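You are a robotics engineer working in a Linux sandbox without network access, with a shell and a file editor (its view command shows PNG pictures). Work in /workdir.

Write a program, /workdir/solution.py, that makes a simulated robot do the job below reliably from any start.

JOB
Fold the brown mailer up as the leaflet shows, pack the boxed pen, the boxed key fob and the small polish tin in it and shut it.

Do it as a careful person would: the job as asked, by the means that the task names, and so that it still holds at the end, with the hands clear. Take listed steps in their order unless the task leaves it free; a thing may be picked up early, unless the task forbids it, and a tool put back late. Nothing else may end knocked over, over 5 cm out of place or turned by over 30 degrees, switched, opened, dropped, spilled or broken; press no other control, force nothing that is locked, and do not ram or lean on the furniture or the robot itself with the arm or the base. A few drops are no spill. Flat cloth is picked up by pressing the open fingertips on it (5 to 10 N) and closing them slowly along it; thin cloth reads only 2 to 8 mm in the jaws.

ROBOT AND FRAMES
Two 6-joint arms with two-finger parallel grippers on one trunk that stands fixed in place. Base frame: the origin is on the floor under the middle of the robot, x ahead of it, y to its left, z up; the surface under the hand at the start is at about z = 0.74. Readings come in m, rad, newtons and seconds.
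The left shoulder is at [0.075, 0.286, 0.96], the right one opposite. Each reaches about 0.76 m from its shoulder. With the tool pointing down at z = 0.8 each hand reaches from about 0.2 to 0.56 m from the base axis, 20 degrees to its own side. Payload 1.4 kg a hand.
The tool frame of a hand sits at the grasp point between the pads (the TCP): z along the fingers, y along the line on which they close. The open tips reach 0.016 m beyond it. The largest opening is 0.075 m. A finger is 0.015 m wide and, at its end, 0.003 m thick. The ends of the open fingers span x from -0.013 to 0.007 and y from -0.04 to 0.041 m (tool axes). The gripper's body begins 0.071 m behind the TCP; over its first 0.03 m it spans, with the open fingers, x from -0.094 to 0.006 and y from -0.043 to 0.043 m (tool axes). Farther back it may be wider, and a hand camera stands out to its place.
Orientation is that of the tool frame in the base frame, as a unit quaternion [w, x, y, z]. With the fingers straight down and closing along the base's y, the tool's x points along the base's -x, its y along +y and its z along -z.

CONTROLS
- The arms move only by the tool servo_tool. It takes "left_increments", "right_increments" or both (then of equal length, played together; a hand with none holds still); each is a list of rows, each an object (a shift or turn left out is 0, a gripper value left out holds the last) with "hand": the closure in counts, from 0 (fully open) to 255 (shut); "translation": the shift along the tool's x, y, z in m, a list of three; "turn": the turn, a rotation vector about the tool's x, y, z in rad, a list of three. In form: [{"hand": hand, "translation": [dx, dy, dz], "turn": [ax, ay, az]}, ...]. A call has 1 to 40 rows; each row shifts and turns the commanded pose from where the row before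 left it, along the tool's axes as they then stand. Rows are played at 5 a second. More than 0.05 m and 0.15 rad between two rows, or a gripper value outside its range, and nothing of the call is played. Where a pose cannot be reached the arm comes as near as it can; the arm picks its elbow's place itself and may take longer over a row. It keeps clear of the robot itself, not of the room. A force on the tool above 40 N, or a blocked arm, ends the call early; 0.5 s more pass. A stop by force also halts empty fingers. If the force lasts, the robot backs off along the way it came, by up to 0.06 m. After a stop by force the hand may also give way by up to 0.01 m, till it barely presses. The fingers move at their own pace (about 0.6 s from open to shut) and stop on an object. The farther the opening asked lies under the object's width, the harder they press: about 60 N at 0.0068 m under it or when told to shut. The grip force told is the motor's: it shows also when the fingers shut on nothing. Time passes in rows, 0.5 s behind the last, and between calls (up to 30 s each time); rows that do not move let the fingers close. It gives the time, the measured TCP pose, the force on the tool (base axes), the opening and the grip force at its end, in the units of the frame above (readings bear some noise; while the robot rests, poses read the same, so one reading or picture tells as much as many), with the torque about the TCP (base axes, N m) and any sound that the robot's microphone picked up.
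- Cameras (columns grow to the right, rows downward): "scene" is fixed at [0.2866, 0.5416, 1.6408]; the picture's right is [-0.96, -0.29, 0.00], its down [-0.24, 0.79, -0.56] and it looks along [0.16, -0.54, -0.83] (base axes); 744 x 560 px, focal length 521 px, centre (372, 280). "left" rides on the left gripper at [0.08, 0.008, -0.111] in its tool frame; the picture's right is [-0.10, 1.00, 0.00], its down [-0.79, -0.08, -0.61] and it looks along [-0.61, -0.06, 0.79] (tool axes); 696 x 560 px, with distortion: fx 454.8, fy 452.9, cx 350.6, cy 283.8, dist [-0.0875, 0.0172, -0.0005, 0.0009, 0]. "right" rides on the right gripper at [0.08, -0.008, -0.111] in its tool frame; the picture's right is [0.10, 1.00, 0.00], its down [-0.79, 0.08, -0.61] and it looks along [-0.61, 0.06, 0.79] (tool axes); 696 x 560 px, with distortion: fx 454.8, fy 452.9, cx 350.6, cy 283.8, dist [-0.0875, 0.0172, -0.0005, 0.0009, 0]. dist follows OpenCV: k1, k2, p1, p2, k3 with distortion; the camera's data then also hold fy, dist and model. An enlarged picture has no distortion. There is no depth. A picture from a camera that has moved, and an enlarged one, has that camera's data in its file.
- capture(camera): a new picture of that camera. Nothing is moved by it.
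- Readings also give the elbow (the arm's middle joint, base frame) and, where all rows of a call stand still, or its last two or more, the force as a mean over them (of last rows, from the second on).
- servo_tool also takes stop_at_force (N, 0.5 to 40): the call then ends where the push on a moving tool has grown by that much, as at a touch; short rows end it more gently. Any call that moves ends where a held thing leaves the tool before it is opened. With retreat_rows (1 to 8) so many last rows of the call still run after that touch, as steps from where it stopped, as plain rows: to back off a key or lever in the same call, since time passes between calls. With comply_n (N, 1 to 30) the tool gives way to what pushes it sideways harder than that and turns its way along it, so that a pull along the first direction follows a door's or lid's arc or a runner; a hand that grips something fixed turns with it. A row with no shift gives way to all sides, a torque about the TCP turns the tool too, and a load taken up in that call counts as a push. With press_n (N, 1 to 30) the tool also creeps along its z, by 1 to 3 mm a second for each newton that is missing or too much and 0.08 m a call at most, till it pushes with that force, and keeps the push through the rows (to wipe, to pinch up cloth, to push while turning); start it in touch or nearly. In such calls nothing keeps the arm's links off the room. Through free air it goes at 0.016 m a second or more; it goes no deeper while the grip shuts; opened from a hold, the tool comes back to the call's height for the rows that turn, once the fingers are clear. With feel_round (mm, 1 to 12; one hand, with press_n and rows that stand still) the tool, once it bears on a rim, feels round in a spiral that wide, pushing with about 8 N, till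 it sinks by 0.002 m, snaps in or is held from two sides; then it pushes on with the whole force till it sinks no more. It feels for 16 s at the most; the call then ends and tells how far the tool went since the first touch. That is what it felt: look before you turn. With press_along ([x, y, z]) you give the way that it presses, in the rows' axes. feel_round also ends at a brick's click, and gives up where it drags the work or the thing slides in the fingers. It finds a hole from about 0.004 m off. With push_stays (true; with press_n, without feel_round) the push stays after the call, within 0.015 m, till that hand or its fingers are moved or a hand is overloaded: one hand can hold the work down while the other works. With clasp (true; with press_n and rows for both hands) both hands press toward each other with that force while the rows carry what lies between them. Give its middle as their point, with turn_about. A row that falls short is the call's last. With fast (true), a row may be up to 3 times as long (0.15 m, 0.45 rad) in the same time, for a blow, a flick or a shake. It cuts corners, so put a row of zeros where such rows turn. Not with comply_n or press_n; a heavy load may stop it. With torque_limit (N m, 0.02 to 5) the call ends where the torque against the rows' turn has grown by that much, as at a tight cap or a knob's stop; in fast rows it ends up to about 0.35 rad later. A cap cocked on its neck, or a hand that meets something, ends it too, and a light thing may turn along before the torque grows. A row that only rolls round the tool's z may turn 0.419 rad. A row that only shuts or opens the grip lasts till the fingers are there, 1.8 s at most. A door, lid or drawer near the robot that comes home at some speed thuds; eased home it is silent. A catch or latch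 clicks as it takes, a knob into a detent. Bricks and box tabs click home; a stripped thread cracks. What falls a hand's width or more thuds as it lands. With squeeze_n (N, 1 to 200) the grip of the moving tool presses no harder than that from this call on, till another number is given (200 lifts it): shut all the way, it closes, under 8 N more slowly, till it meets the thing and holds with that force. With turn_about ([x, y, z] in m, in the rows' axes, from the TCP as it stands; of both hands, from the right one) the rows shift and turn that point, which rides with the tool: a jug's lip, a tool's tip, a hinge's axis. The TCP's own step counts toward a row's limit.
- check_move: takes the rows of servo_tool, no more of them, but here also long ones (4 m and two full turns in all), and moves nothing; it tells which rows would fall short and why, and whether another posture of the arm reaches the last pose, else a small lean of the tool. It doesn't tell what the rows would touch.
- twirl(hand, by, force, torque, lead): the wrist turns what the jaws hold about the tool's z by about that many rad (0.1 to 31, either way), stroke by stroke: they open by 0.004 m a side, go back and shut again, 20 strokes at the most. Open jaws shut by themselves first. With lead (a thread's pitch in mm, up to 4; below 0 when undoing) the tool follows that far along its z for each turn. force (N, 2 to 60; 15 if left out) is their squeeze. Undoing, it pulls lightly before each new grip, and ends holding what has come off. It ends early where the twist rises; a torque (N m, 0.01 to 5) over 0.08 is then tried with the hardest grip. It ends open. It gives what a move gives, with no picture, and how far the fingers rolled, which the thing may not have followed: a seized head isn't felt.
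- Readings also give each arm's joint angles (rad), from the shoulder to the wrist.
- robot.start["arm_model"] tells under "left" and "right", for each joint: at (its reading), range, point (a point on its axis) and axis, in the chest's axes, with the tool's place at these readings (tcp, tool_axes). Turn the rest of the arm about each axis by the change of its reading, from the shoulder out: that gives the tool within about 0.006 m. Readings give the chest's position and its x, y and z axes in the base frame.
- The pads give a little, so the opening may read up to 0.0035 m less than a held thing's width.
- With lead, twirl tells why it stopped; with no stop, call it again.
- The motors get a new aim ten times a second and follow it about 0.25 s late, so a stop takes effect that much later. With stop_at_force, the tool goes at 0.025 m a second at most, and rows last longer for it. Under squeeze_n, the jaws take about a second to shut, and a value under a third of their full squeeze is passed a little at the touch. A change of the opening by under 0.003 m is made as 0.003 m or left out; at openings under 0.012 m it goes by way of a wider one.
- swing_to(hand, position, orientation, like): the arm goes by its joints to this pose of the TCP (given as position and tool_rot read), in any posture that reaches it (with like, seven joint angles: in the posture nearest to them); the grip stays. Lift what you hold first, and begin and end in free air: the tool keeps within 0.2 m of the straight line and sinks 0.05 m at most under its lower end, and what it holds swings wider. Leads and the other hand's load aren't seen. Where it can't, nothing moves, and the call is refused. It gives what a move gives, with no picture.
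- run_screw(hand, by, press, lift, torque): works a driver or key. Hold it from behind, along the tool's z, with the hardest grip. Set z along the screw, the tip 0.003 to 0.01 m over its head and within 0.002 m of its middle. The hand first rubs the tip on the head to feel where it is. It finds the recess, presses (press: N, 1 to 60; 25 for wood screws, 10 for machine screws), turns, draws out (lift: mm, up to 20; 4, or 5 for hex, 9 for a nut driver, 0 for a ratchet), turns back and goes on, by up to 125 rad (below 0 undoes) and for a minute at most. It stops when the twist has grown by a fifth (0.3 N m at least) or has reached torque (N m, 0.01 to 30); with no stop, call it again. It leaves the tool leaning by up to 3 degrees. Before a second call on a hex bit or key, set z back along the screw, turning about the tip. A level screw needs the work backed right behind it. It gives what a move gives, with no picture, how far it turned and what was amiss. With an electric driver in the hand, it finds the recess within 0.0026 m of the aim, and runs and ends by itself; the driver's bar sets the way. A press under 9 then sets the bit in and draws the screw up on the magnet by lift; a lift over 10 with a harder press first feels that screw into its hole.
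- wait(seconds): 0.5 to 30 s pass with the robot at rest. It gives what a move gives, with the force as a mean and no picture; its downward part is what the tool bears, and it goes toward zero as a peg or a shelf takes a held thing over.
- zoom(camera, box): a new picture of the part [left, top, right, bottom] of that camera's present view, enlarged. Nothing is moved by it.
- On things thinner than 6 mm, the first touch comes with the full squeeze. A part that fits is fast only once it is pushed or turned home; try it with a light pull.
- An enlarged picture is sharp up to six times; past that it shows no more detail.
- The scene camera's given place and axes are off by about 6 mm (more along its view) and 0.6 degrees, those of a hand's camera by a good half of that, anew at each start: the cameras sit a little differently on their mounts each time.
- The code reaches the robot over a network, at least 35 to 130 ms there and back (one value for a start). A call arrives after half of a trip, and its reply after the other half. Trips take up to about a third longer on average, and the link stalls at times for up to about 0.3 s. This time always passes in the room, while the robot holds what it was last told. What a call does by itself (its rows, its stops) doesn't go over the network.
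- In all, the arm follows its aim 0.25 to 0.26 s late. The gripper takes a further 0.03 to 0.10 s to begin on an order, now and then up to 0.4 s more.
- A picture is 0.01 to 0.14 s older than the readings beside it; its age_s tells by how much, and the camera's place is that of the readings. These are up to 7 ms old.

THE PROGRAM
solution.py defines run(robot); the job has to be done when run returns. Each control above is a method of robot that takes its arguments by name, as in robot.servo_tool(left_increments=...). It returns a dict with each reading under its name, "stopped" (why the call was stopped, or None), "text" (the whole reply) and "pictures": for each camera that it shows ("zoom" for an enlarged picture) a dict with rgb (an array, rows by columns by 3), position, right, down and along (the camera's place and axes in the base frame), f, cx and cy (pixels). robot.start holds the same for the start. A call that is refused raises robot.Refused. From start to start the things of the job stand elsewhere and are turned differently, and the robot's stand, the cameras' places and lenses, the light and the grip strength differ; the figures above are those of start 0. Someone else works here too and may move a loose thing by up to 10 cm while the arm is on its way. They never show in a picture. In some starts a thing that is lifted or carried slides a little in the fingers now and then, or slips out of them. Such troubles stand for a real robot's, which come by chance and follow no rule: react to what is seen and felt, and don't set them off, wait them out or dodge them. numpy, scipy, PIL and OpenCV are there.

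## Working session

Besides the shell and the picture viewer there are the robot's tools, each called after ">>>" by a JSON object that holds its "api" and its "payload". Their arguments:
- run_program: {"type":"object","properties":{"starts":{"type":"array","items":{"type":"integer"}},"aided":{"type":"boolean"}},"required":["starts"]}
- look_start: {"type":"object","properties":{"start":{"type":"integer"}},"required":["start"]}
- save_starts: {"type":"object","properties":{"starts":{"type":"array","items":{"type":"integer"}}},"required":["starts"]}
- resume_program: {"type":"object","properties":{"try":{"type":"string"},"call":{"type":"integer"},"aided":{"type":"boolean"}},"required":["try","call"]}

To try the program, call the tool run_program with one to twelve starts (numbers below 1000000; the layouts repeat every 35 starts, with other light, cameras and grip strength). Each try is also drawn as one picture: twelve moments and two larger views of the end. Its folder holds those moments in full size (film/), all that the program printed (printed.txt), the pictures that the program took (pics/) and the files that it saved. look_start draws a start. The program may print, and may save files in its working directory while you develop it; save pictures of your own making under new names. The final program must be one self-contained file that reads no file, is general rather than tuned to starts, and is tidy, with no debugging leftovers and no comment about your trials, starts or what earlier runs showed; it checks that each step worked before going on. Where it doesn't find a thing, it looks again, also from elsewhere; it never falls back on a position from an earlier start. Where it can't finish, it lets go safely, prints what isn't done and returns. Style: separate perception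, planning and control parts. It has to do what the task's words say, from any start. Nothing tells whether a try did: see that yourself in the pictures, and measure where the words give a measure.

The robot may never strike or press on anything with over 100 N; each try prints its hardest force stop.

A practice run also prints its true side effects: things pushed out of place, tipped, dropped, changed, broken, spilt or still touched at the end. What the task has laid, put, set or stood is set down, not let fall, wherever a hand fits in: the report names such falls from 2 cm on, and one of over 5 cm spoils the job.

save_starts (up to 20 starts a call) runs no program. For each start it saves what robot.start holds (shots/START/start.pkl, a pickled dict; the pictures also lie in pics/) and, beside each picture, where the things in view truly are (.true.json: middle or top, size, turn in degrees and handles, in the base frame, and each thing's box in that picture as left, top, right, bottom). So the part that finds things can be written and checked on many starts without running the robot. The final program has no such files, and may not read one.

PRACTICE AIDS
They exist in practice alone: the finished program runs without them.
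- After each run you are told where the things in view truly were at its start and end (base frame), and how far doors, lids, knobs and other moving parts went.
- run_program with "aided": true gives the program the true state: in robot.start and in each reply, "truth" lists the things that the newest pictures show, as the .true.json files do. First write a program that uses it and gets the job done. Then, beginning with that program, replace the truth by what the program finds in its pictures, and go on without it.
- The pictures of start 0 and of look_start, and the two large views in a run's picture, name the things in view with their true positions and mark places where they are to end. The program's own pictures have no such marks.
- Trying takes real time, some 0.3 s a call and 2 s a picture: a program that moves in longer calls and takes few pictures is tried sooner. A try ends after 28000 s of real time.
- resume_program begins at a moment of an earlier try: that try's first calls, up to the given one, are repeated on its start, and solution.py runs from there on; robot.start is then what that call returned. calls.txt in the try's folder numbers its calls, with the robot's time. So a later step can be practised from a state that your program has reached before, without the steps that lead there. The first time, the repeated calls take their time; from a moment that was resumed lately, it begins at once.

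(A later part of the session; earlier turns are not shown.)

```bash
cd /workdir; wc -l src/*.py dev/*.py solution.py; cat solution.py
```

```text
   67 src/box.py
  201 src/ctl.py
  224 src/geo.py
  287 src/job.py
  531 src/moves.py
  178 src/plan.py
    3 src/see.py
   18 dev/dry.py
    4 dev/ed.py
   25 dev/feas.py
   66 dev/kin.py
   98 dev/lab.py
   17 dev/layouts.py
   61 dev/model.py
    9 dev/mont.py
   10 dev/top.py
  121 dev/vis.py
   12 solution.py
 1932 total
import sys; sys.path.insert(0,'/workdir/dev')
from lab import *
@quiet
def run(robot):
    j=restore(robot,'074_start17/ck_one.pkl');w=j.world;b=j.body;m=j.m;a=j.arms['right']
    G=on_table(.45,.14,3*DEG);b.bear('right',-2*Z);a.goal=a.tool
    b.go('right',G@inv(w.place)@a.goal,force=-2*Z);b.bear('right',-8*Z);w.place=G;j.sync();j.note('moved');m.world=w.but();j.save('moved')
    m2=j.plan(Roll('left',w.but()));j.m2=m2;j.roll(m2);j.save('pinched2');j.lock(m2)
    b.bear('right',0*Z)
    for h in HANDS:
        b.grip(h,.05,squeeze_n=200);b.go(h,shift(Z*.075)@j.arms[h].goal);j.sync();j.park(h)
    j.sync();j.note('end');j.save('tray')
```

```bash
cd /workdir; cat src/geo.py src/box.py
```

```text
from contextlib import suppress

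import cv2
import numpy as np
from scipy.optimize import least_squares
from scipy.sparse.csgraph import dijkstra
from scipy.spatial import ConvexHull
from scipy.spatial.transform import Rotation


class Trouble(Exception):
    """A step that cannot be planned or did not work."""


# ======================================================================================================================
# Geometry
# ======================================================================================================================

X, Y, Z = np.eye(3)
DEG = np.pi / 180
TABLE = 0.74
HANDS = ('left', 'right')
SIGN = {'left': 1, 'right': -1}
OTHER = {'left': 'right', 'right': 'left'}


def unit(vector):
    vector = np.asarray(vector, float)
    return vector / np.linalg.norm(vector, axis=-1, keepdims=True)


def rot(axis, angle=1.0):
    """Rotation matrices of the rotation vectors axis * angle."""
    vector = np.asarray(axis, float) * np.asarray(angle, float)[..., None]
    turns = np.linalg.norm(vector, axis=-1)[..., None, None] / np.pi
    skew = np.cross(np.eye(3), vector[..., None, :])
    return np.eye(3) + np.sinc(turns) * skew + 0.5 * np.sinc(turns / 2) ** 2 * (skew @ skew)


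def rotvec(matrix):
    return Rotation.from_matrix(matrix).as_rotvec()


def pose(turn=np.eye(3), place=(0, 0, 0)):
    turn, place = np.asarray(turn, float), np.asarray(place, float)
    result = np.zeros(np.broadcast_shapes(turn.shape[:-2], place.shape[:-1]) + (4, 4))
    result[..., :3, :3], result[..., :3, 3], result[..., 3, 3] = turn, place, 1
    return result


def shift(place):
    return pose(place=place)


def turned(matrix, vector):
    return (matrix[..., :3, :3] @ np.asarray(vector, float)[..., None])[..., 0]


def inv(frame):
    back = np.swapaxes(frame[..., :3, :3], -1, -2)
    return pose(back, -turned(back, frame[..., :3, 3]))


def apply(frame, points):
    return np.asarray(points, float) @ frame[:3, :3].T + frame[:3, 3]


def about(point, axis, angle):
    """Motion that turns about the line through the point."""
    turn = rot(axis, angle)
    return pose(turn, point - turned(turn, point))


def twist(vector):
    return pose(rot(vector[3:6]), vector[:3])


def untwist(frame):
    return np.r_[frame[:3, 3], rotvec(frame[:3, :3])]


def axes(z, x):
    """Orientation with the given z axis and its x axis as near as may be to the given one."""
    z = unit(z)
    y = unit(np.cross(z, x))
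    return np.stack(np.broadcast_arrays(np.cross(y, z), y, z), -1)


def on_table(x, y, yaw):
    return pose(rot(Z, yaw), np.stack(np.broadcast_arrays(x, y, TABLE), -1))


def heading(frame):
    return np.arctan2(frame[..., 1, 0], frame[..., 0, 0])


def gap(first, second):
    """Distance and angle between two poses."""
    step = untwist(inv(first) @ second)
    return np.linalg.norm(step[:3]), np.linalg.norm(step[3:])


def line(start, ends, step=0.01, turn=0.08):
    """Poses in small steps from the start through the ends."""
    path = []
    for end in ends:
        distance, angle = gap(start, end)
        count = max(1, int(np.ceil(max(distance / step, angle / turn))))
        path += [start @ twist(untwist(inv(start) @ end) * (k + 1) / count) for k in range(count)]
        start = end
    return path


def grid(*ranges):
    """All combinations of the values, as one flat array for each range."""
    return [values.ravel() for values in np.meshgrid(*ranges, indexing='ij')]


# ======================================================================================================================
# Model of an arm
# ======================================================================================================================

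STRAIGHT = np.array([0, 0, np.pi / 2, 0, np.pi / 2, 0])
LOWEST = np.array([-2.583, -1.536, 0.035, -1.536, 0.035, -2.059])
HIGHEST = np.array([3.019, 2.059, 3.054, 1.536, 3.107, 2.059])
GAINS = np.array([80, 80, 80, 10, 10, 10])
FLEX = np.array([0, 0.06, 0.06, 0.55, 0.55, 0]) * DEG
OPEN = 0.075
TIP = 0.015
HEEL = np.array([0.006, 0, -0.067])


class Chain:
    """Kinematics of an arm; base and offset hold what calibration found out about it."""

    def __init__(self, hand):
        self.sign = side = SIGN[hand]
        places = [(0.06, 0.9191), (0.08, 0.96), (0.08, 1.224), (0.325, 1.284), (0.399, 1.284), (0.4343, 1.284)]
        self.points = np.array([(x, 0.3 * side, z) for x, z in places])
        self.axes = np.array([-side * Z, Y, Y, Y, side * Z, -side * X])
        self.home = pose(axes(X, -Z), [0.5653, 0.3 * side, 1.24])
        self.base, self.offset = np.eye(4), np.zeros(6)

    def links(self, joints):
        """How each link has moved from the straight posture."""
        steps = about(self.points, self.axes, joints + self.offset - STRAIGHT)
        frames = [self.base]
        for k in range(6):
            frames.append(frames[-1] @ steps[..., k, :, :])
        return np.stack(frames[1:], -3)

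    def tool(self, joints):
        return self.links(joints)[..., 5, :, :] @ self.home

    def joint_lines(self, joints):
        links = self.links(joints)
        return turned(links, self.points) + links[..., :3, 3], turned(links, self.axes)

    def jacobian(self, joints):
        points, directions = self.joint_lines(joints)
        return np.r_[np.cross(directions, self.tool(joints)[:3, 3] - points).T, directions.T]

    def effort(self, joints, force, contact=Z * TIP):
        """Torque on each joint while the hand's point of contact pushes with the force."""
        points, directions = self.joint_lines(joints)
        tip = (self.tool(joints) @ shift(contact))[..., None, :3, 3]
        return np.cross(directions, tip - points) @ force

    def solve(self, tool):
        """Joint angles for tool poses, and by how many rad they are within the arm's range."""
        tool = inv(self.base) @ tool
        wrist = tool[..., :3, 3] - 0.044 * tool[..., :3, 0] - 0.1663 * tool[..., :3, 2] - self.points[0]
        azimuth = np.arctan2(wrist[..., 1], wrist[..., 0])
        local = rot(Z, -azimuth) @ tool[..., :3, :3] @ self.home[:3, :3].T
        yaw = np.arcsin(np.clip(local[..., 1, 0], -1, 1))
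        pitch = (np.arctan2(-local[..., 2, 0], local[..., 0, 0]) + 1.5) % (2 * np.pi) - 1.5
        rest = rot(Z, -yaw) @ rot(Y, -pitch) @ local
        roll = np.arctan2(rest[..., 2, 1], rest[..., 1, 1])
        out = np.hypot(wrist[..., 0], wrist[..., 1]) - 0.02 - 0.074 * np.cos(pitch)
        up = wrist[..., 2] - 0.0409 + 0.074 * np.sin(pitch)
        upper, fore, span = 0.264, np.hypot(0.245, 0.06), np.hypot(out, up)
        bend = np.arccos(np.clip((span ** 2 - upper ** 2 - fore ** 2) / (2 * upper * fore), -1, 1))
        shoulder = np.arctan2(out, up) - np.arctan2(fore * np.sin(bend), upper + fore * np.cos(bend))
        elbow = bend + np.arctan2(0.06, 0.245)
        joints = np.stack([-self.sign * azimuth, shoulder, elbow, pitch - shoulder - elbow + np.pi / 2,
                           np.pi / 2 + self.sign * yaw, -self.sign * roll], -1) - self.offset
        margin = np.minimum(np.minimum(joints - LOWEST, HIGHEST - joints).min(-1), (bend - 0.25) / 2)
        return joints, margin - 10 * np.maximum(span - upper - fore, 0)


def finger_spheres():
    """Spheres that fill a finger, as x, y from the pad, z and radius in the tool's axes."""
    spheres = []
    for z, back, radius in ((0.0135, -0.0065, 0.0015), (0.007, -0.012, 0.002), (-0.001, -0.019, 0.003),
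                            (-0.011, -0.028, 0.004), (-0.023, -0.038, 0.006), (-0.036, -0.05, 0.009),
                            (-0.051, -0.085, 0.012)):
        count = int((0.0065 - back - 2 * radius) / (0.008 + radius)) + 2
        spheres += [(x, radius, z, radius) for x in np.linspace(back + radius, 0.0065 - radius, count)]
    return np.array(spheres)


FINGER = finger_spheres()
PALM = np.array([(x, y, -0.079, 0.019) for x in np.linspace(-0.078, -0.01, 4) for y in (-0.028, 0, 0.028)]
                + [(-0.044, 0, z, 0.034) for z in (-0.11, -0.135, -0.165)]
                + [(x, 0, -0.111, 0.009) for x in (0, 0.02, 0.04, 0.06)] + [(0.083, 0, -0.114, 0.022)])
LIMBS = np.array([(1, 0.08, z, 0.045) for z in (1.1, 1.16, 1.224)]
                 + [(2, x, 1.284, 0.042) for x in np.linspace(0.11, 0.325, 6)]
                 + [(3, 0.36, 1.32, 0.035), (3, 0.399, 1.33, 0.038)])
RADII = np.r_[FINGER[:, 3], FINGER[:, 3], PALM[:, 3], LIMBS[:, 3]]
DEPTHS = np.r_[FINGER[:, 2], FINGER[:, 2], PALM[:, 2], -np.ones(len(LIMBS))]


def hand_spheres(tool, width):
    finger = FINGER[:, :3] + Y * width / 2
    local = np.r_[finger, finger * [1, -1, 1], PALM[:, :3]]
    return local @ np.swapaxes(tool[..., :3, :3], -1, -2) + tool[..., None, :3, 3]


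def arm_spheres(chain, joints, width):
    """Centres of the spheres that fill an arm; RADII holds their sizes."""
    links = chain.links(joints)
    carriers = links[..., LIMBS[:, 0].astype(int), :, :]
    limbs = turned(carriers, np.c_[LIMBS[:, 1], np.full(len(LIMBS), 0.3 * chain.sign), LIMBS[:, 2]])
    return np.concatenate([hand_spheres(links[..., 5, :, :] @ chain.home, width), limbs + carriers[..., :3, 3]], -2)
from geo import *
# ======================================================================================================================
# Model of the mailer. Its frame lies under the middle of the floor panel: x towards the lid, y to the left.
# ======================================================================================================================

CARD = 0.003
HALF_DEPTH, HALF_WIDTH, HEIGHT = 0.0614, 0.1034, 0.0716


class Panel:
    """A panel as it lies in the flat blank, with the crease that joins it to its parent."""

    def __init__(self, parent, hinge, axis, outline):
        self.parent, self.hinge, self.axis = parent, np.r_[hinge, CARD / 2], axis
        outline = np.array(outline, float)
        following = np.roll(outline, -1, 0)
        area = np.sum(outline[:, 0] * following[:, 1] - outline[:, 1] * following[:, 0])
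        self.outline = outline if area > 0 else outline[::-1]
        self.sides = ConvexHull(outline).equations
        self.outward = np.cross(Z, axis)


def make_panels():
    def mirrored(half):
        return half + [(x, -y) for x, y in half[::-1]]

    notch = [(-0.1315 + 0.011 * np.sin(a), 0.011 * np.cos(a)) for a in (1.05, 0.52, 0)]
    corner = [(0.293 + 0.023 * np.sin(a), 0.0644 + 0.023 * np.cos(a)) for a in np.linspace(0, np.pi / 2, 5)]
    ear = [(0.0647, 0.0998), (0.0647, 0.153), (0.0683, 0.1568), (0.114, 0.1568), (0.1273, 0.1323), (0.13, 0.0998)]
    wing = [(0.135, 0.0924), (0.136, 0.1005), (0.14, 0.11), (0.147, 0.1205), (0.156, 0.1312), (0.183, 0.1535),
            (0.2223, 0.1535), (0.2443, 0.0924)]
    outer = [(-0.0625, 0.1034), (-0.0625, 0.1742), (0.0625, 0.1742), (0.0625, 0.1034)]
    top = [(-0.0585, 0.1742), (-0.0585, 0.181), (0.0585, 0.181), (0.0585, 0.1742)]
    inner = [(-0.0585, 0.181), (-0.0553, 0.249), (0.0553, 0.249), (0.0585, 0.181)]
    panels = {
        'floor': Panel(None, (0, 0), Y, mirrored([(-0.0614, 0.1034), (0.0614, 0.1034)])),
        'front wall': Panel('floor', (-0.0614, 0), Y,
                            mirrored(notch + [(-0.1315, 0.0998), (-0.0614, 0.0998)]) + [(-0.1205, 0)]),
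        'back wall': Panel('floor', (0.0614, 0), -Y, mirrored([(0.0614, 0.0998), (0.1327, 0.0998)])),
        'lid': Panel('back wall', (0.1327, 0), -Y, mirrored([(0.1327, 0.0924), (0.2513, 0.0924)])),
        'tuck flap': Panel('lid', (0.2513, 0), -Y, mirrored([(0.2513, 0.0874)] + corner))}
    for side in HANDS:
        for name, parent, outline in (('front ear', 'front wall', np.array(ear) * [-1, 1]),
                                      ('back ear', 'back wall', ear), ('lid wing', 'lid', wing),
                                      ('outer wall', 'floor', outer), ('wall top', f'{side} outer wall', top),
                                      ('inner wall', f'{side} wall top', inner)):
            outline = np.array(outline) * [1, SIGN[side]]
            panels[f'{side} {name}'] = Panel(parent, (0, outline[0, 1]), SIGN[side] * X, outline)
    return panels


PANELS = make_panels()
FLAT = {name: 0.0 for name in PANELS}


def panel_frames(folds):
    """How each panel has moved from the flat blank, for fold angles in degrees."""
    frames = {None: np.eye(4)}
    for name, panel in PANELS.items():
        frames[name] = frames[panel.parent] @ about(panel.hinge, panel.axis, folds[name] * DEG)
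    del frames[None]
    return frames


def carried(name):
    """The panel and all that hang on it."""
    return [name] + [each for child, panel in PANELS.items() if panel.parent == name for each in carried(child)]
```

```bash
cd /workdir; cat src/plan.py
```

```text
from box import *
# ======================================================================================================================
# Planning: what is in the way, and ways round it
# ======================================================================================================================

STAND_FRONT, STAND_TOP = 0.176, 0.87
GOOD_ENOUGH = 0.25


class Slab:
    """A convex outline in the xy plane of a frame, from z = 0 up to a height."""

    def __init__(self, frame, sides, height):
        self.frame, self.sides, self.height = frame, sides, height

    @classmethod
    def block(cls, frame, length, width, height):
        sides = np.array([(1, 0, -length / 2), (-1, 0, -length / 2), (0, 1, -width / 2), (0, -1, -width / 2)])
        return cls(frame, sides, height)

    def distance(self, points):
        back = inv(self.frame)
        planes = np.r_[self.sides[:, :2] @ back[:2] + np.outer(self.sides[:, 2], [0, 0, 0, 1]), back[2:3]]
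        values = planes[:, :3].astype(points.dtype) @ points.reshape(-1, 3).T + planes[:, 3:].astype(points.dtype)
        beside, above = values[:-1].max(0), np.abs(values[-1] - self.height / 2) - self.height / 2
        outside = np.hypot(np.maximum(beside, 0), np.maximum(above, 0))
        return (outside + np.minimum(np.maximum(beside, above), 0)).reshape(points.shape[:-1])


STAND = Slab.block(pose(place=[STAND_FRONT - 0.3, 0, 0]), 0.6, 2, STAND_TOP)


class World:
    """What is known about the room: the arms' kinematics, the mailer, and the other things on the table."""

    def __init__(self):
        self.chains = {hand: Chain(hand) for hand in HANDS}
        self.place, self.folds, self.things = None, dict(FLAT), {}

    def but(self, place=None, folds=(), things=()):
        """The same world with the mailer elsewhere or folded otherwise, or with more things."""
        other = World.__new__(World)
        other.chains, other.things = self.chains, {**self.things, **dict(things)}
        other.place, other.folds = self.place if place is None else place, {**self.folds, **dict(folds)}
        return other

    def emptied(self):
        other = self.but()
        other.place, other.things = None, {}
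        return other

    def frames(self):
        return {name: self.place @ frame for name, frame in panel_frames(self.folds).items()}

    def crease(self, name):
        """A point on a panel's crease and the axis about which it folds, in the base frame."""
        frame = self.frames()[name]
        return apply(frame, PANELS[name].hinge), turned(frame, PANELS[name].axis)

    def slabs(self):
        frames = {} if self.place is None else self.frames()
        return {**self.things, **{name: Slab(frame, PANELS[name].sides, CARD) for name, frame in frames.items()}}

    def clearance(self, spheres, touch=(), reach=0.02):
        """Least distance of arms from the room; the fingers may touch the named things as far up as reach."""
        spheres = spheres.astype(np.float32)
        spared = np.where(DEPTHS > TIP - reach, 1, 0).astype(np.float32)
        nearest = spheres[..., 2] - TABLE + (spared if 'table' in touch else 0)
        nearest = np.minimum(nearest, STAND.distance(spheres) + (DEPTHS < -0.5))
        for name, slab in self.slabs().items():
            nearest = np.minimum(nearest, slab.distance(spheres) + (spared if name in touch else 0))
        return (nearest - RADII).min(-1)


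def apart(spheres, others):
    """Least distance of arms from the postures of the other arm, less an allowance for their bulk."""
    bulky = (RADII > 0.005) | (DEPTHS > 0.013)
    ours, theirs = spheres[..., bulky, :].astype(np.float32), others[..., bulky, :].reshape(-1, 3).astype(np.float32)
    squares = (ours ** 2).sum(-1)[..., None] + (theirs ** 2).sum(-1) - 2 * ours @ theirs.T
    sizes = np.resize(RADII[bulky], len(theirs)).astype(np.float32)
    return ((np.sqrt(np.maximum(squares, 0)) - sizes).min(-1) - RADII[bulky]).min(-1) - 0.012


def merit(clearance, margin=np.inf):
    return np.minimum(np.tanh(clearance / 0.014), np.tanh(margin / 0.2))


class Station:
    """One moment of a move, for all its candidates: tool poses, opening, the world then, and what may be touched."""

    def __init__(self, tools, width, world, *contact):
        self.tools, self.width, self.world, self.contact = tools, width, world, contact

    def spheres(self, hand, which):
        chain = self.world.chains[hand]
        return arm_spheres(chain, chain.solve(self.tools[which])[0], self.width)


def rate(hand, stations, others=None):
    """Merit of each candidate, from 1 for roomy down to 0 and less for impossible."""
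    merits = np.ones(len(stations[0].tools))
    for station in stations:
        merits = np.minimum(merits, merit(np.inf, station.world.chains[hand].solve(station.tools)[1]))
    for station in stations if len(merits) else ():
        alive, dead = np.split(np.argsort(-merits), [max(np.sum(merits > 0.1), 200)])
        spheres = station.spheres(hand, alive)
        room = station.world.clearance(spheres, *station.contact)
        room = room if others is None else np.minimum(room, apart(spheres, others))
        merits[alive], merits[dead] = np.minimum(merits[alive], merit(room)), -1
    return merits


def orientations(steepest=75, step=15, rolls=12):
    """Tool orientations spread over all that lean no farther than so many degrees from straight down."""
    directions = [-Z]
    for lean in np.arange(step, steepest + 1, step) * DEG:
        count = int(round(360 * np.sin(lean) / step))
        directions += [rot(Z, 2 * np.pi * k / count) @ rot(Y, lean) @ -Z for k in range(count)]
    return (axes(directions, unit([-1, 0.01, 0.3]))[:, None] @ rot(Z, np.arange(rolls) * 2 * np.pi / rolls)).reshape(-1, 3, 3)


def route(world, hand, start, goal, width, others):
    """Joint angles in small steps along a free way between two postures."""
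    chain, rng = world.chains[hand], np.random.default_rng(0)

    def room(joints):
        spheres = arm_spheres(chain, joints, width)
        return np.minimum(world.clearance(spheres), apart(spheres, others))

    def steps(first, last):
        count = max(np.abs(last - first).max() / 0.05, gap(chain.tool(first), chain.tool(last))[0] / 0.012)
        return np.linspace(first, last, int(count) + 2)[1:]

    ends = np.array([start, goal])
    end_room, end_spheres = room(ends) - 0.002, arm_spheres(chain, ends, width)

    def is_free(first, last):
        joints = steps(first, last)
        travel = np.linalg.norm(arm_spheres(chain, joints, width)[:, None] - end_spheres, axis=-1).max(-1)
        return np.all(room(joints) > np.minimum((end_room + 0.12 * travel).min(-1), 0.025))

    tools = chain.tool(ends)
    backed = np.concatenate([shift(Z * up) @ tools @ shift(-Z * back) @ pose(rot(Y, lean))
                             for up in (0, 0.05, 0.12, 0.2) for back in (0, 0.04, 0.09) for lean in (0, 0.4, -0.4)])
    backed, margins = chain.solve(backed)
    mixed = start + (goal - start) * rng.uniform(0, 1, (400, 1)) + rng.normal(0, 0.35, (400, 6)) - [0, 0.25, 0, 0, 0, 0]
    nodes = np.r_[backed[margins > 0.05], np.clip(mixed, LOWEST + 0.15, HIGHEST - 0.15)]
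    nodes = np.r_[ends, nodes[(room(nodes) > 0.025) & (chain.solve(chain.tool(nodes))[1] > 0.05)][:220]]
    costs = np.linalg.norm((nodes[:, None] - nodes) * [1.5, 1.5, 1.2, 0.7, 0.7, 0.4], axis=-1) + 0.15
    checked = set()
    for _ in range(700):
        lengths, previous = dijkstra(costs, indices=0, return_predecessors=True)
        if np.isinf(lengths[1]):
            break
        way = [1]
        while way[0] != 0:
            way.insert(0, previous[way[0]])
        legs = list(zip(way, way[1:]))
        blocked = next((leg for leg in legs if leg not in checked and not is_free(*nodes[list(leg)])), None)
        if blocked is None:
            return [steps(nodes[first], nodes[last]) for first, last in legs]
        checked.update(legs[:legs.index(blocked)])
        costs[blocked] = costs[blocked[::-1]] = 0
        costs[blocked[0]] *= 1 + 0.03 * (blocked[0] > 1)
        costs[:, blocked[1]] *= 1 + 0.03 * (blocked[1] > 1)
    raise Trouble(f'no free way for the {hand} arm')


def outline_of(world):
    """Corners of all panels in the base frame."""
    return np.concatenate([apply(frame, np.c_[PANELS[name].outline, np.zeros(len(PANELS[name].outline))])
                           for name, frame in world.frames().items()])


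def backdrop(world):
    """The leaflet leans on its stand behind the blank: a sloping wall from the blank's far end on."""
    foot = [outline_of(world)[:, 0].max() + 0.025, 0, TABLE]
    return Slab.block(pose(rot(Y, -55 * DEG), foot) @ shift([0.15, 0, -0.1]), 0.3, 2, 0.1)
```

```bash
cd /workdir; cat src/moves.py
```

```text
from plan import *
# ======================================================================================================================
# Planning: moves on the mailer. Each holds many candidates side by side until one is picked.
# ======================================================================================================================

KEPT_SHARE, ELASTIC = 0.6, 12
STIFFNESS = 1.0
HOLDING = 15
LOCKING = 24, 30, 35
GAP_TO_HOOK = 0.008


def tip_against(turn, point, direction, half_thickness=0.0025):
    """Pose of the shut gripper whose tip, coming along the direction, just touches the plane through the point."""
    corners = np.array([(x, y * half_thickness, 0) for x in (0.0055, -0.005) for y in (1, -1)])
    lead = (turned(np.swapaxes(turn, -1, -2), direction) @ corners.T).max(-1, keepdims=True)
    return pose(turn, point - direction * lead) @ shift(-Z * TIP)


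def aimed_for(chain, tools, force, contact=Z * TIP):
    """Where the soft arm has to be sent so that it pushes with the force."""
    joints = chain.solve(tools)[0]
    return chain.tool(joints + chain.effort(joints, force, contact) * (1 / GAINS + FLEX))


def crease_torque(name):
    """Torque at which a crease gives way."""
    outline = PANELS[name].outline
    on_crease = np.abs((outline - PANELS[name].hinge[:2]) @ PANELS[name].outward[:2]) < 1e-4
    return STIFFNESS * np.ptp(outline[on_crease] @ PANELS[name].axis[:2])


class Move:
    """Candidates for a move of one hand; the attributes named in varied hold a row for each."""
    varied, refinements = (), ()
    liking = 0

    def pick(self, which):
        move = type(self).__new__(type(self))
        move.__dict__.update(self.__dict__)
        for name in self.varied:
            setattr(move, name, getattr(self, name)[which])
        return move

    def stations(self):
        raise NotImplementedError

    def swept(self):
        """Spheres of the picked candidate's arm all along the move."""
        return np.array([station.spheres(self.hand, ...) for station in self.stations()])


class Press(Move):
    """The shut fingertips press on a level panel while the world goes through the given states."""
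    varied = ('turn', 'spot', 'liking')
    width = 0

    def __init__(self, hand, worlds, spots, likings=0):
        turns = orientations(62.5, 12.5)
        which, where = grid(range(len(turns)), range(len(spots)))
        self.hand, self.worlds = hand, worlds
        self.turn, self.spot = turns[which], np.c_[spots, np.full(len(spots), CARD)][where]
        self.liking = -0.15 * self.turn[:, 2, 2] + np.broadcast_to(likings, len(spots))[where]

    def at(self, place, height=0.0):
        return tip_against(self.turn, apply(place, self.spot) + Z * height, -Z)

    def clear(self, place):
        return self.at(place, 0.009) @ shift(-Z * 0.04)

    def strain(self, move):
        """How near the mailer is to spinning or tipping under this hold during the other hand's move."""
        place, worst = self.worlds[0].place, 0
        for point, force in move.loads():
            point, force = apply(inv(place), point), turned(inv(place), force)
            moment = np.cross(point - self.spot, force)
            bearing = self.spot[..., :2] + moment[..., 1::-1] * [1, -1] / (HOLDING - force[2])
            beyond = np.abs(bearing) - np.stack(np.broadcast_arrays(0.045, np.maximum(np.abs(self.spot[..., 1]), 0.08)), -1)
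            worst = np.maximum(worst, np.abs(moment[..., 2]) + 10 * np.maximum(beyond, 0).max(-1))
        return worst

    def stations(self):
        touch = [name for name, frame in self.worlds[0].frames().items() if frame[2, 2] > 0.999] + ['table']
        aimed = aimed_for(self.worlds[0].chains[self.hand], self.at(self.worlds[-1].place), -Z * HOLDING)
        return ([Station(aimed, 0, self.worlds[0].emptied(), ['table'], 0.5)]
                + [Station(self.at(world.place), 0, world, touch) for world in self.worlds[::-1]]
                + [Station(self.clear(world.place), 0, world) for world in (self.worlds[0], self.worlds[-1])])


class Sweep(Move):
    """A fingertip turns a panel about its crease by way of a spot on that panel or on one that it carries."""
    on_table, stiffer = False, 1.0

    def __init__(self, hand, world, name, carrier, end):
        self.hand, self.world, self.name, self.carrier = hand, world, name, carrier
        self.start, self.end = world.folds[name], end
        self.way, self.axis = np.sign(end - self.start), world.crease(name)[1]
        self.between = [each for each in carried(name)[1:] if carrier in carried(each)]
        self.stop = 90 if 'outer wall' in name else np.inf

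    def bent(self, angle):
        """The share of its full torque with which the crease resists."""
        return np.clip((angle - self.start) / (ELASTIC + 0.6 * self.start), -1, 1)

    def loaded(self, angle):
        """The world with the panel pushed to this angle. Past its stop, the creases farther out take the rest."""
        folds = {self.name: min(angle, self.stop)}
        for name in self.between:
            fold = self.world.folds[name] + self.bent(angle) * (5 + 4 * np.cos(min(angle, 90) * DEG))
            folds[name] = fold + (90 - fold) * max(angle - self.stop, 0) / 180
        return self.world.but(folds=folds)

    def relaxed(self, angle, share=1):
        """The world as the creases spring back from that push."""
        folds = self.loaded(angle).folds
        for name in [self.name] + self.between:
            rest = max(self.world.folds[name], KEPT_SHARE * (folds[name] - ELASTIC))
            folds[name] += share * (rest - folds[name])
        return self.world.but(folds=folds)

    def turn_in(self, world):
        swing = sum(world.folds[name] - self.world.folds[name] for name in [self.name] + self.between
                    if PANELS[name].axis @ PANELS[self.name].axis > 0.9)
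        return rot(self.follow, swing * DEG) @ self.turn

    def angles(self):
        return np.linspace(self.start, self.end, int(abs(self.end - self.start) / 22) + 2)

    def worlds(self):
        return [self.loaded(angle) for angle in self.angles()] + [self.relaxed(self.end)]

    def loads(self):
        return [(apply(self.loaded(a).frames()[self.carrier], self.spot), self.push(a)) for a in self.angles()]

    def lever(self, angle):
        """From the crease that is being bent to the spot."""
        world = self.loaded(angle)
        point, axis = world.crease(self.name if angle <= self.stop else self.between[0])
        arm = apply(world.frames()[self.carrier], self.spot) - point
        return arm - axis * (arm @ axis)[..., None]

    def ahead(self, angle):
        return unit(np.cross(self.axis, self.lever(angle)))

    def resistance(self, angle):
        return self.bent(angle) * crease_torque(self.name) / np.linalg.norm(self.lever(angle))

    def push(self, angle):
        """Force that it takes to keep the panel at this angle."""
        return self.ahead(angle) * self.resistance(angle) * self.stiffer

    def exits(self):
        return self.world, self.relaxed(self.end)

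    def station(self, world):
        return Station(self.at(world), self.width, world, self.touch, self.reach)

    def stations(self):
        return ([self.station(self.loaded(angle)) for angle in self.angles()]
                + [Station(self.clear(world), self.width, world) for world in self.exits()])


class Hook(Sweep):
    """The pad of an open finger takes a panel by its edge: by friction while it lies flat, else from behind."""
    varied = ('turn', 'follow', 'side', 'spot', 'liking')
    preload = 3.5

    def __init__(self, hand, world, name, carrier, end, spots, outward, width=OPEN):
        super().__init__(hand, world, name, carrier, end)
        self.outward, self.width = unit(np.r_[outward, 0]), width
        frame = world.frames()[carrier]
        raised = apply(frame, np.r_[spots[0], 0])[2] - TABLE
        self.on_table = raised < GAP_TO_HOOK
        self.depth = np.clip(raised - (0.001 if self.on_table else 0.0035), 0, 0.013)
        self.touch, self.reach = carried(name) + ['table'], 0.018 + self.depth
        along = turned(frame, np.cross(Z, self.outward))
        level = unit(np.cross(along, Z))
        tilt, lean, skew, follow, facing, where = grid(*self.choices(raised), (1, -1), range(len(spots)))
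        square = axes(-Z, facing[:, None] * along)
        self.turn = rot(Z, skew * DEG) @ rot(along, tilt * DEG) @ rot(level, lean * DEG) @ square
        self.side, self.follow = np.sign(square[:, :, 1] @ level), np.outer(follow, self.axis)
        self.spot = np.c_[spots, np.zeros(len(spots))][where]
        self.liking = -0.003 * np.abs(lean) - 0.008 * np.abs(skew) - 0.002 * np.abs(tilt - 12)
        self.liking += self.on_table * (0.4 * follow - 0.005 * np.abs(lean))

    def choices(self, raised):
        """Tilts under the edge, leans along it, skews, and shares of the panel's turn that the hand may follow."""
        if raised < GAP_TO_HOOK:
            return (10, 14), np.arange(-15, 16, 5), (-5, 0, 5), (0.6, 0.9)
        if self.start < 22:
            return (10, 20, 30), np.arange(-30, 31, 10), (-5, 0, 5), (0.15, 0.3, 0.5)
        return np.arange(-15, 61, 15), np.arange(-60, 61, 15), (-20, 0, 20), (0, 0.25, 0.5)

    def at(self, world, off=0.0):
        frame, turn = world.frames()[self.carrier], self.turn_in(world)
        normal, along = frame[:3, 2], turned(frame, np.cross(Z, self.outward))
        finger = turn[..., 2] - along * (turn[..., 2] @ along)[..., None]
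        finger = unit(finger - normal * np.maximum(finger @ normal, 0)[..., None])
        side = np.asarray(self.side)[..., None]
        point = apply(frame, self.spot) + finger * self.depth + np.maximum(turn[..., 1] * side, [-1, -1, 0]) * off
        lowest = TABLE + 0.005 * np.abs(turn[..., 2, 0])
        grounded = self.on_table and world.folds[self.name] == self.start
        point[..., 2] = lowest if grounded else np.maximum(point[..., 2], lowest)
        return pose(turn, point) @ shift(-Z * TIP - Y * side * self.width / 2)

    def clear(self, world):
        return self.at(world, 0.016) @ shift(-Z * (0.02 + self.depth))

    def inward(self, angle):
        return -turned(self.loaded(angle).frames()[self.carrier], self.outward)

    def push(self, angle):
        """Force on the panel: what turns it, and a push towards the crease that keeps the pad on the edge."""
        world = self.loaded(angle)
        slant = -self.turn_in(world)[:, 2] @ world.frames()[self.carrier][:3, 2]
        needed = 1 if self.on_table else np.clip(1.5 * slant - 0.8, 0, 1)
        return super().push(angle) + self.inward(angle) * self.preload * needed


class Push(Sweep):
    """The shut fingertips push on a panel's face."""
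    varied = ('turn', 'follow', 'spot', 'liking')
    refinements = 0.15, 0.1, 0.06
    width, reach = 0, 0.04

    def __init__(self, hand, world, name, carrier, end, spots):
        super().__init__(hand, world, name, carrier, end)
        turns, self.touch = orientations(90, 18, 10), [carrier]
        which, follow, where = grid(range(len(turns)), (0, 0.3, 0.6, 0.9), range(len(spots)))
        self.follow, self.liking = np.outer(follow, self.axis), -0.1 * follow - 0.1 * where
        self.turn = rot(self.follow, (self.start - end) / 2 * DEG) @ turns[which]
        self.spot = np.c_[spots, np.full(len(spots), CARD * (self.way < 0))][where]

    def scattered(self, spread, copies=16):
        """The candidates, each along with others like it."""
        move = self.pick(np.repeat(np.arange(len(self.turn)), copies))
        first, last = np.random.default_rng(0).normal(0, spread, (2, len(move.turn), 3))
        first[::copies] = last[::copies] = 0
        move.turn = rot(first) @ move.turn
        move.follow = move.follow + (last - first) / max(abs(self.end - self.start) * DEG, 1)
        return move

    def at(self, world, off=0.0):
        frame = world.frames()[self.carrier]
        direction = self.way * frame[:3, 2]
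        return tip_against(self.turn_in(world), apply(frame, self.spot) - direction * off, direction)

    def clear(self, world):
        return self.at(world, 0.016) @ shift(-Z * 0.03)

    def station(self, world):
        """The finger's flank may meet the panel's edge, but must not reach far through its plane."""
        frame = world.frames()[self.carrier] @ shift(Z * (0.012 if self.way > 0 else -0.029))
        return super().station(world.but(things={'beyond': Slab(frame, PANELS[self.carrier].sides, 0.02)}))


class Ear(Push):
    """Pushes an ear in while the fingertips sink, so that their friction draws its wall in rather than out."""

    def __init__(self, hand, world, name, end):
        self.wall = PANELS[name].parent
        self.leaning = min(world.folds[self.wall], 84)
        spots = np.array([(0.092, 0.146), (0.098, 0.146)]) * [1 if 'back' in name else -1, SIGN[hand]]
        super().__init__(hand, world.but(folds={self.wall: self.leaning}), name, name, end, spots)

    def loaded(self, angle):
        return self.world.but(folds={self.name: angle, self.wall: np.interp(angle, (60, self.end), (self.leaning, 88))})

    def at(self, world, off=0.0):
        drawn = (world.folds[self.wall] - self.leaning) / (88 - self.leaning)
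        return shift(-Z * 0.018 * drawn ** 2) @ super().at(world, off)

    def push(self, angle):
        return super().push(angle) - Z * np.interp(angle, (80, 120), (0, 1))


class Rock(Push):
    """Pressing on the raised lid rocks the blank on its back crease, so that its front comes off the table."""

    def __init__(self, hand, world):
        spots = [(x, y * SIGN[hand]) for x in (0.16, 0.18) for y in (0.02, 0.06)]
        super().__init__(hand, world, 'back wall', 'lid', world.folds['back wall'] - 17, spots)

    def loaded(self, angle):
        return rocked(self.world, self.start - angle)

    def relaxed(self, angle, share=1):
        return self.loaded(angle + share * (self.start - angle))

    def resistance(self, angle):
        return -0.3


class Recline(Push):
    """Bends the lid back, out of the way of the side walls."""

    def __init__(self, hand, world, end):
        super().__init__(hand, world, 'lid', 'lid', end, [(0.22, y * SIGN[hand]) for y in (0, 0.04, 0.08)])

    def relaxed(self, angle, share=1):
        return self.loaded(angle * (1 - 0.8 * share))

    def resistance(self, angle):
        return -0.6


def rocked(world, angle):
    point, axis = world.crease('back wall')
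    return world.but(about(point, axis, -angle * DEG) @ world.place)


class Prop(Hook):
    """A finger goes under the front wall while the blank is rocked, and bears it when the floor is pressed down."""
    preload = 1

    def __init__(self, hand, rock):
        spots = [(-0.1315, y * SIGN[hand]) for y in (0.04, 0.075)]
        super().__init__(hand, rock.world.but(folds={'front wall': 27}), 'front wall', 'front wall', 42, spots, (-1, 0))
        self.depth, self.reach, self.lifted = 0.018, 0.036, rock.loaded(rock.end)
        self.liking = self.liking + 0.8 * self.turn[:, :, 2] @ self.world.place[:3, 0]

    def choices(self, raised):
        return np.arange(25, 51, 5), np.arange(-30, 31, 10), (-20, -10, 0, 10, 20), (0,)

    def bent(self, angle):
        return 1

    def relaxed(self, angle, share=1):
        return self.loaded(angle + share * (KEPT_SHARE * (angle - ELASTIC) - angle))

    def stations(self):
        return super().stations() + [Station(tools, self.width, self.lifted, self.touch, self.reach)
                                     for tools in (self.at(self.world), self.clear(self.world))]


class Tug(Sweep):
    """The fingers take an ear by its faces and draw its wall upright."""
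    varied = ('turn', 'spot', 'liking')
    width, follow, reach = 0.034, np.zeros(3), 0.05

    def __init__(self, hand, world, wall):
        ear, way = f'{hand} {wall.split()[0]} ear', 1 if wall == 'back wall' else -1
        super().__init__(hand, world.but(folds={ear: 88}), wall, ear, max(world.folds[wall] + 1, 92))
        self.between, self.touch = [], [f'{hand} front ear', f'{hand} back ear']
        pitch, lean, facing, y = grid(np.arange(-60, 61, 5), (-6, 0, 6), (1, -1), (0.126, 0.134))
        self.turn = world.place[:3, :3] @ rot(X, lean * DEG) @ rot(Y, pitch * DEG) @ axes(-Z, facing[:, None] * X)
        self.spot = np.c_[np.full(len(y), 0.107 * way), y * SIGN[hand], np.full(len(y), CARD / 2)]
        self.liking = -0.002 * np.abs(pitch) - 0.02 * np.abs(lean) - 10 * (y - 0.126)

    def at(self, world):
        return pose(self.turn, apply(world.frames()[self.carrier], self.spot)) @ shift(-Z * TIP)

    def clear(self, world):
        return shift(Z * 0.04) @ self.at(world)

    def push(self, angle):
        return 2.5 * self.ahead(angle) - 10 * Z

    def exits(self):
        return self.world, self.loaded(self.end)


class Roll(Sweep):
    """One of the open fingers rolls an inner wall over and down, until the two stand on either side of the wall.

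    The hand leans so far that its heel can then press on the wall's top."""
    varied = ('turn', 'spot', 'liking')
    width, follow, reach = OPEN, np.zeros(3), 0.075

    def __init__(self, hand, world):
        super().__init__(hand, world, f'{hand} outer wall', f'{hand} inner wall', 228)
        self.touch = carried(self.name) + [f'{hand} front ear', f'{hand} back ear']
        self.thrust = 0.2 * world.place[:3, 0] - Z
        pitch, skew, x = grid((42, 45, 48), (-6, 0, 6), (0.015, 0.025))
        self.turn = world.place[:3, :3] @ rot(Z, skew * DEG) @ rot(Y, -pitch * DEG) @ axes(-Z, -X)
        self.spot = np.c_[x, np.full(len(x), 0.228 * SIGN[hand]), 0 * x]
        self.liking = -0.01 * np.abs(pitch - 45) - 0.03 * np.abs(skew) + 5 * x

    def at(self, world, off=0.0):
        frame = world.frames()[self.carrier]
        direction = frame[:3, 2]
        corner = tip_against(self.turn, apply(frame, self.spot) - direction * off, direction, 0.0015)
        return corner @ shift(Y * SIGN[self.hand] * (OPEN / 2 + 0.0015))

    def astride(self, height=0.006):
        """Where the fingers close on the double wall, with the heel so far above it."""
        heel = self.spot * X + [-0.06, 0.1 * SIGN[self.hand], HEIGHT + CARD + height]
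        return pose(self.turn, apply(self.world.place, heel)) @ shift(-HEEL)

    def clear(self, world):
        return shift(Z * 0.03) @ self.at(world, 0.02)

    def exits(self):
        return self.world,

    def worlds(self):
        return [self.loaded(angle) for angle in self.angles()]

    def stations(self):
        done = self.loaded(270)
        aimed = aimed_for(self.world.chains[self.hand], self.astride(0), self.thrust * LOCKING[-1], HEEL)
        return super().stations() + [Station(self.astride(), OPEN, done, self.touch, 0.11),
                                     Station(aimed, 0, done.emptied(), ['table'], 0.5),
                                     Station(shift(Z * 0.075) @ self.astride(), 0.05, done)]


def ranked(move, others=None):
    """The possible candidates, best first, with their merits."""
    merits = rate(move.hand, move.stations(), others)
    for spread in move.refinements:
        move = move.pick(np.argsort(-merits - move.liking)[:30]).scattered(spread)
        merits = rate(move.hand, move.stations(), others)
    order = np.argsort(-merits - move.liking)
    order = order[merits[order] > GOOD_ENOUGH]
    return move.pick(order), merits[order]


def best(moves, others=None):
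    """The best candidate of any of the moves and its merit, or None."""
    found = [(move.pick(0), merits[0]) for move, merits in (ranked(move, others) for move in moves) if len(merits)]
    return max(found, key=lambda each: each[1] + each[0].liking, default=(None, -1))


def best_pair(move, holder, tries=14):
    """The best candidates of a move and of the other hand's hold that keep clear of each other, and their merit."""
    move, merits = ranked(move)
    if not len(merits):
        return None, None, -np.inf
    holder, hold_merits = ranked(holder)
    result, top = (None, None, -np.inf), -np.inf
    if len(hold_merits):
        some = np.unique(np.geomspace(1, len(hold_merits), 500).astype(int) - 1)
        holder, hold_merits = holder.pick(some), hold_merits[some]
        held = np.array([station.spheres(holder.hand, ...) for station in holder.stations()[:2]])
        for k in np.unique(np.geomspace(1, len(merits), tries).astype(int) - 1):
            one = move.pick(k)
            if merits[k] + one.liking + holder.liking.max() <= top:
                break
            both = np.minimum(np.minimum(hold_merits, merits[k]), merit(apart(held, one.swept()).min(0)))
            scores = np.where(both > GOOD_ENOUGH, both + holder.liking + one.liking - holder.strain(one), -np.inf)
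            if scores.max() > top:
                top, result = scores.max(), (one, holder.pick(scores.argmax()), scores.max())
    return result


class Gaze(Move):
    """The hand's camera looks at a point from free air."""
    varied = ('tools', 'liking')

    def __init__(self, hand, world, point, mount, width, distances=(0.24, 0.3), steepest=60):
        turns = orientations(steepest, 15)
        which, distance = grid(range(len(turns)), distances)
        cameras = pose(turns[which] @ rot(X, -0.12), point - turns[which][:, :, 2] * distance[:, None])
        self.hand, self.world, self.width, self.tools = hand, world, width, cameras @ inv(mount)
        self.liking = np.zeros(len(which))

    def stations(self):
        return [Station(tools, self.width, self.world) for tools in (self.tools, self.tools @ shift(Z * 0.03))]


FLOOR_SPOTS = [(x, y) for x in (-0.03, -0.01, 0.01, 0.03) for y in (-0.08, -0.03, 0.03, 0.08)]


def side_spots(hand):
    return [(x, y * SIGN[hand]) for x in (-0.04, -0.02, 0, 0.02, 0.04) for y in (0.125, 0.145, 0.165)]


def free_edges(name):
    """Who may take a wall by which edge: hand, panel, spots on its edge and the way outward there."""
    if name == 'back wall':
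        return [('left', 'left lid wing', [(0.2372, 0.112), (0.2345, 0.1195)], (0.94, 0.34))]
    if name == 'front wall':
        return [(hand, name, [(-0.1315, y) for y in (-0.075, -0.04, 0.04, 0.075)], (-1, 0)) for hand in HANDS]
    side = name.split()[0]
    return [(side, f'{side} inner wall', [(x, 0.249 * SIGN[side]) for x in (0, -0.03, 0.03)], (0, SIGN[side]))]


def wall_moves(world, name, peak):
    """The next moves towards bending a wall to the peak angle, each with the spots where the other hand may hold."""
    options = []
    for hand, carrier, spots, outward in free_edges(name):
        raised = apply(world.frames()[carrier], np.r_[spots[0], 0])[2] - TABLE
        if raised < GAP_TO_HOOK:
            end, width, holds = 42 if carrier == name else 30, OPEN, FLOOR_SPOTS
        elif 'outer' in name:
            end, width, holds = peak, OPEN, FLOOR_SPOTS
        elif world.folds[name] < 22:
            end, width, holds = 90, OPEN, FLOOR_SPOTS
        else:
            end, width, holds = peak, 0.032, FLOOR_SPOTS + side_spots(OTHER[hand])
        options.append((Hook(hand, world, name, carrier, end, spots, outward, width), holds))
    return options


def rocking_moves(world):
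    """How one hand rocks the blank, the other props the front wall, and the first then presses the floor down."""
    plans = []
    for hand in HANDS:
        rock, quality = best([Rock(hand, world.but())])
        if rock:
            prop = Prop(OTHER[hand], rock)
            prop = prop.pick(rate(prop.hand, prop.stations()[:1], rock.swept()) > GOOD_ENOUGH)
            spots = [(x, y) for x, y in FLOOR_SPOTS if abs(x) < 0.02]
            prop, holder, score = best_pair(prop, Press(hand, prop.worlds(), spots))
            plans += [(min(quality + 0.5, score), rock, prop, holder)] if prop else []
    if not plans:
        raise Trouble('no way to get under the front wall')
    return max(plans, key=lambda plan: plan[0])[1:]


def ear_moves(world, name, peak):
    side = name.split()[0]
    return [(Ear(side, world, name, peak), FLOOR_SPOTS + side_spots(OTHER[side]))]


def places_between(first, last, count):
    ends = [(*place[:2, 3], heading(place)) for place in (first, last)]
    return on_table(*np.linspace(*ends, count).T)


def drag_presses(world, goal):
    """A press for each hand with which the two drag the mailer to the goal."""
    worlds = [world.but(place) for place in places_between(world.place, goal, 3)]
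    presses, others = {}, None
    for hand in HANDS[::-1]:
        spots = [(x, y * SIGN[hand]) for x in (0, 0.035) for y in (0.07, 0.14, 0.21)]
        presses[hand], _ = best([Press(hand, worlds, spots, [-abs(abs(y) - 0.14) - x for x, y in spots])], others)
        if presses[hand] is None:
            raise Trouble(f'the {hand} hand cannot drag the mailer')
        others = presses[hand].swept()
    return presses
```

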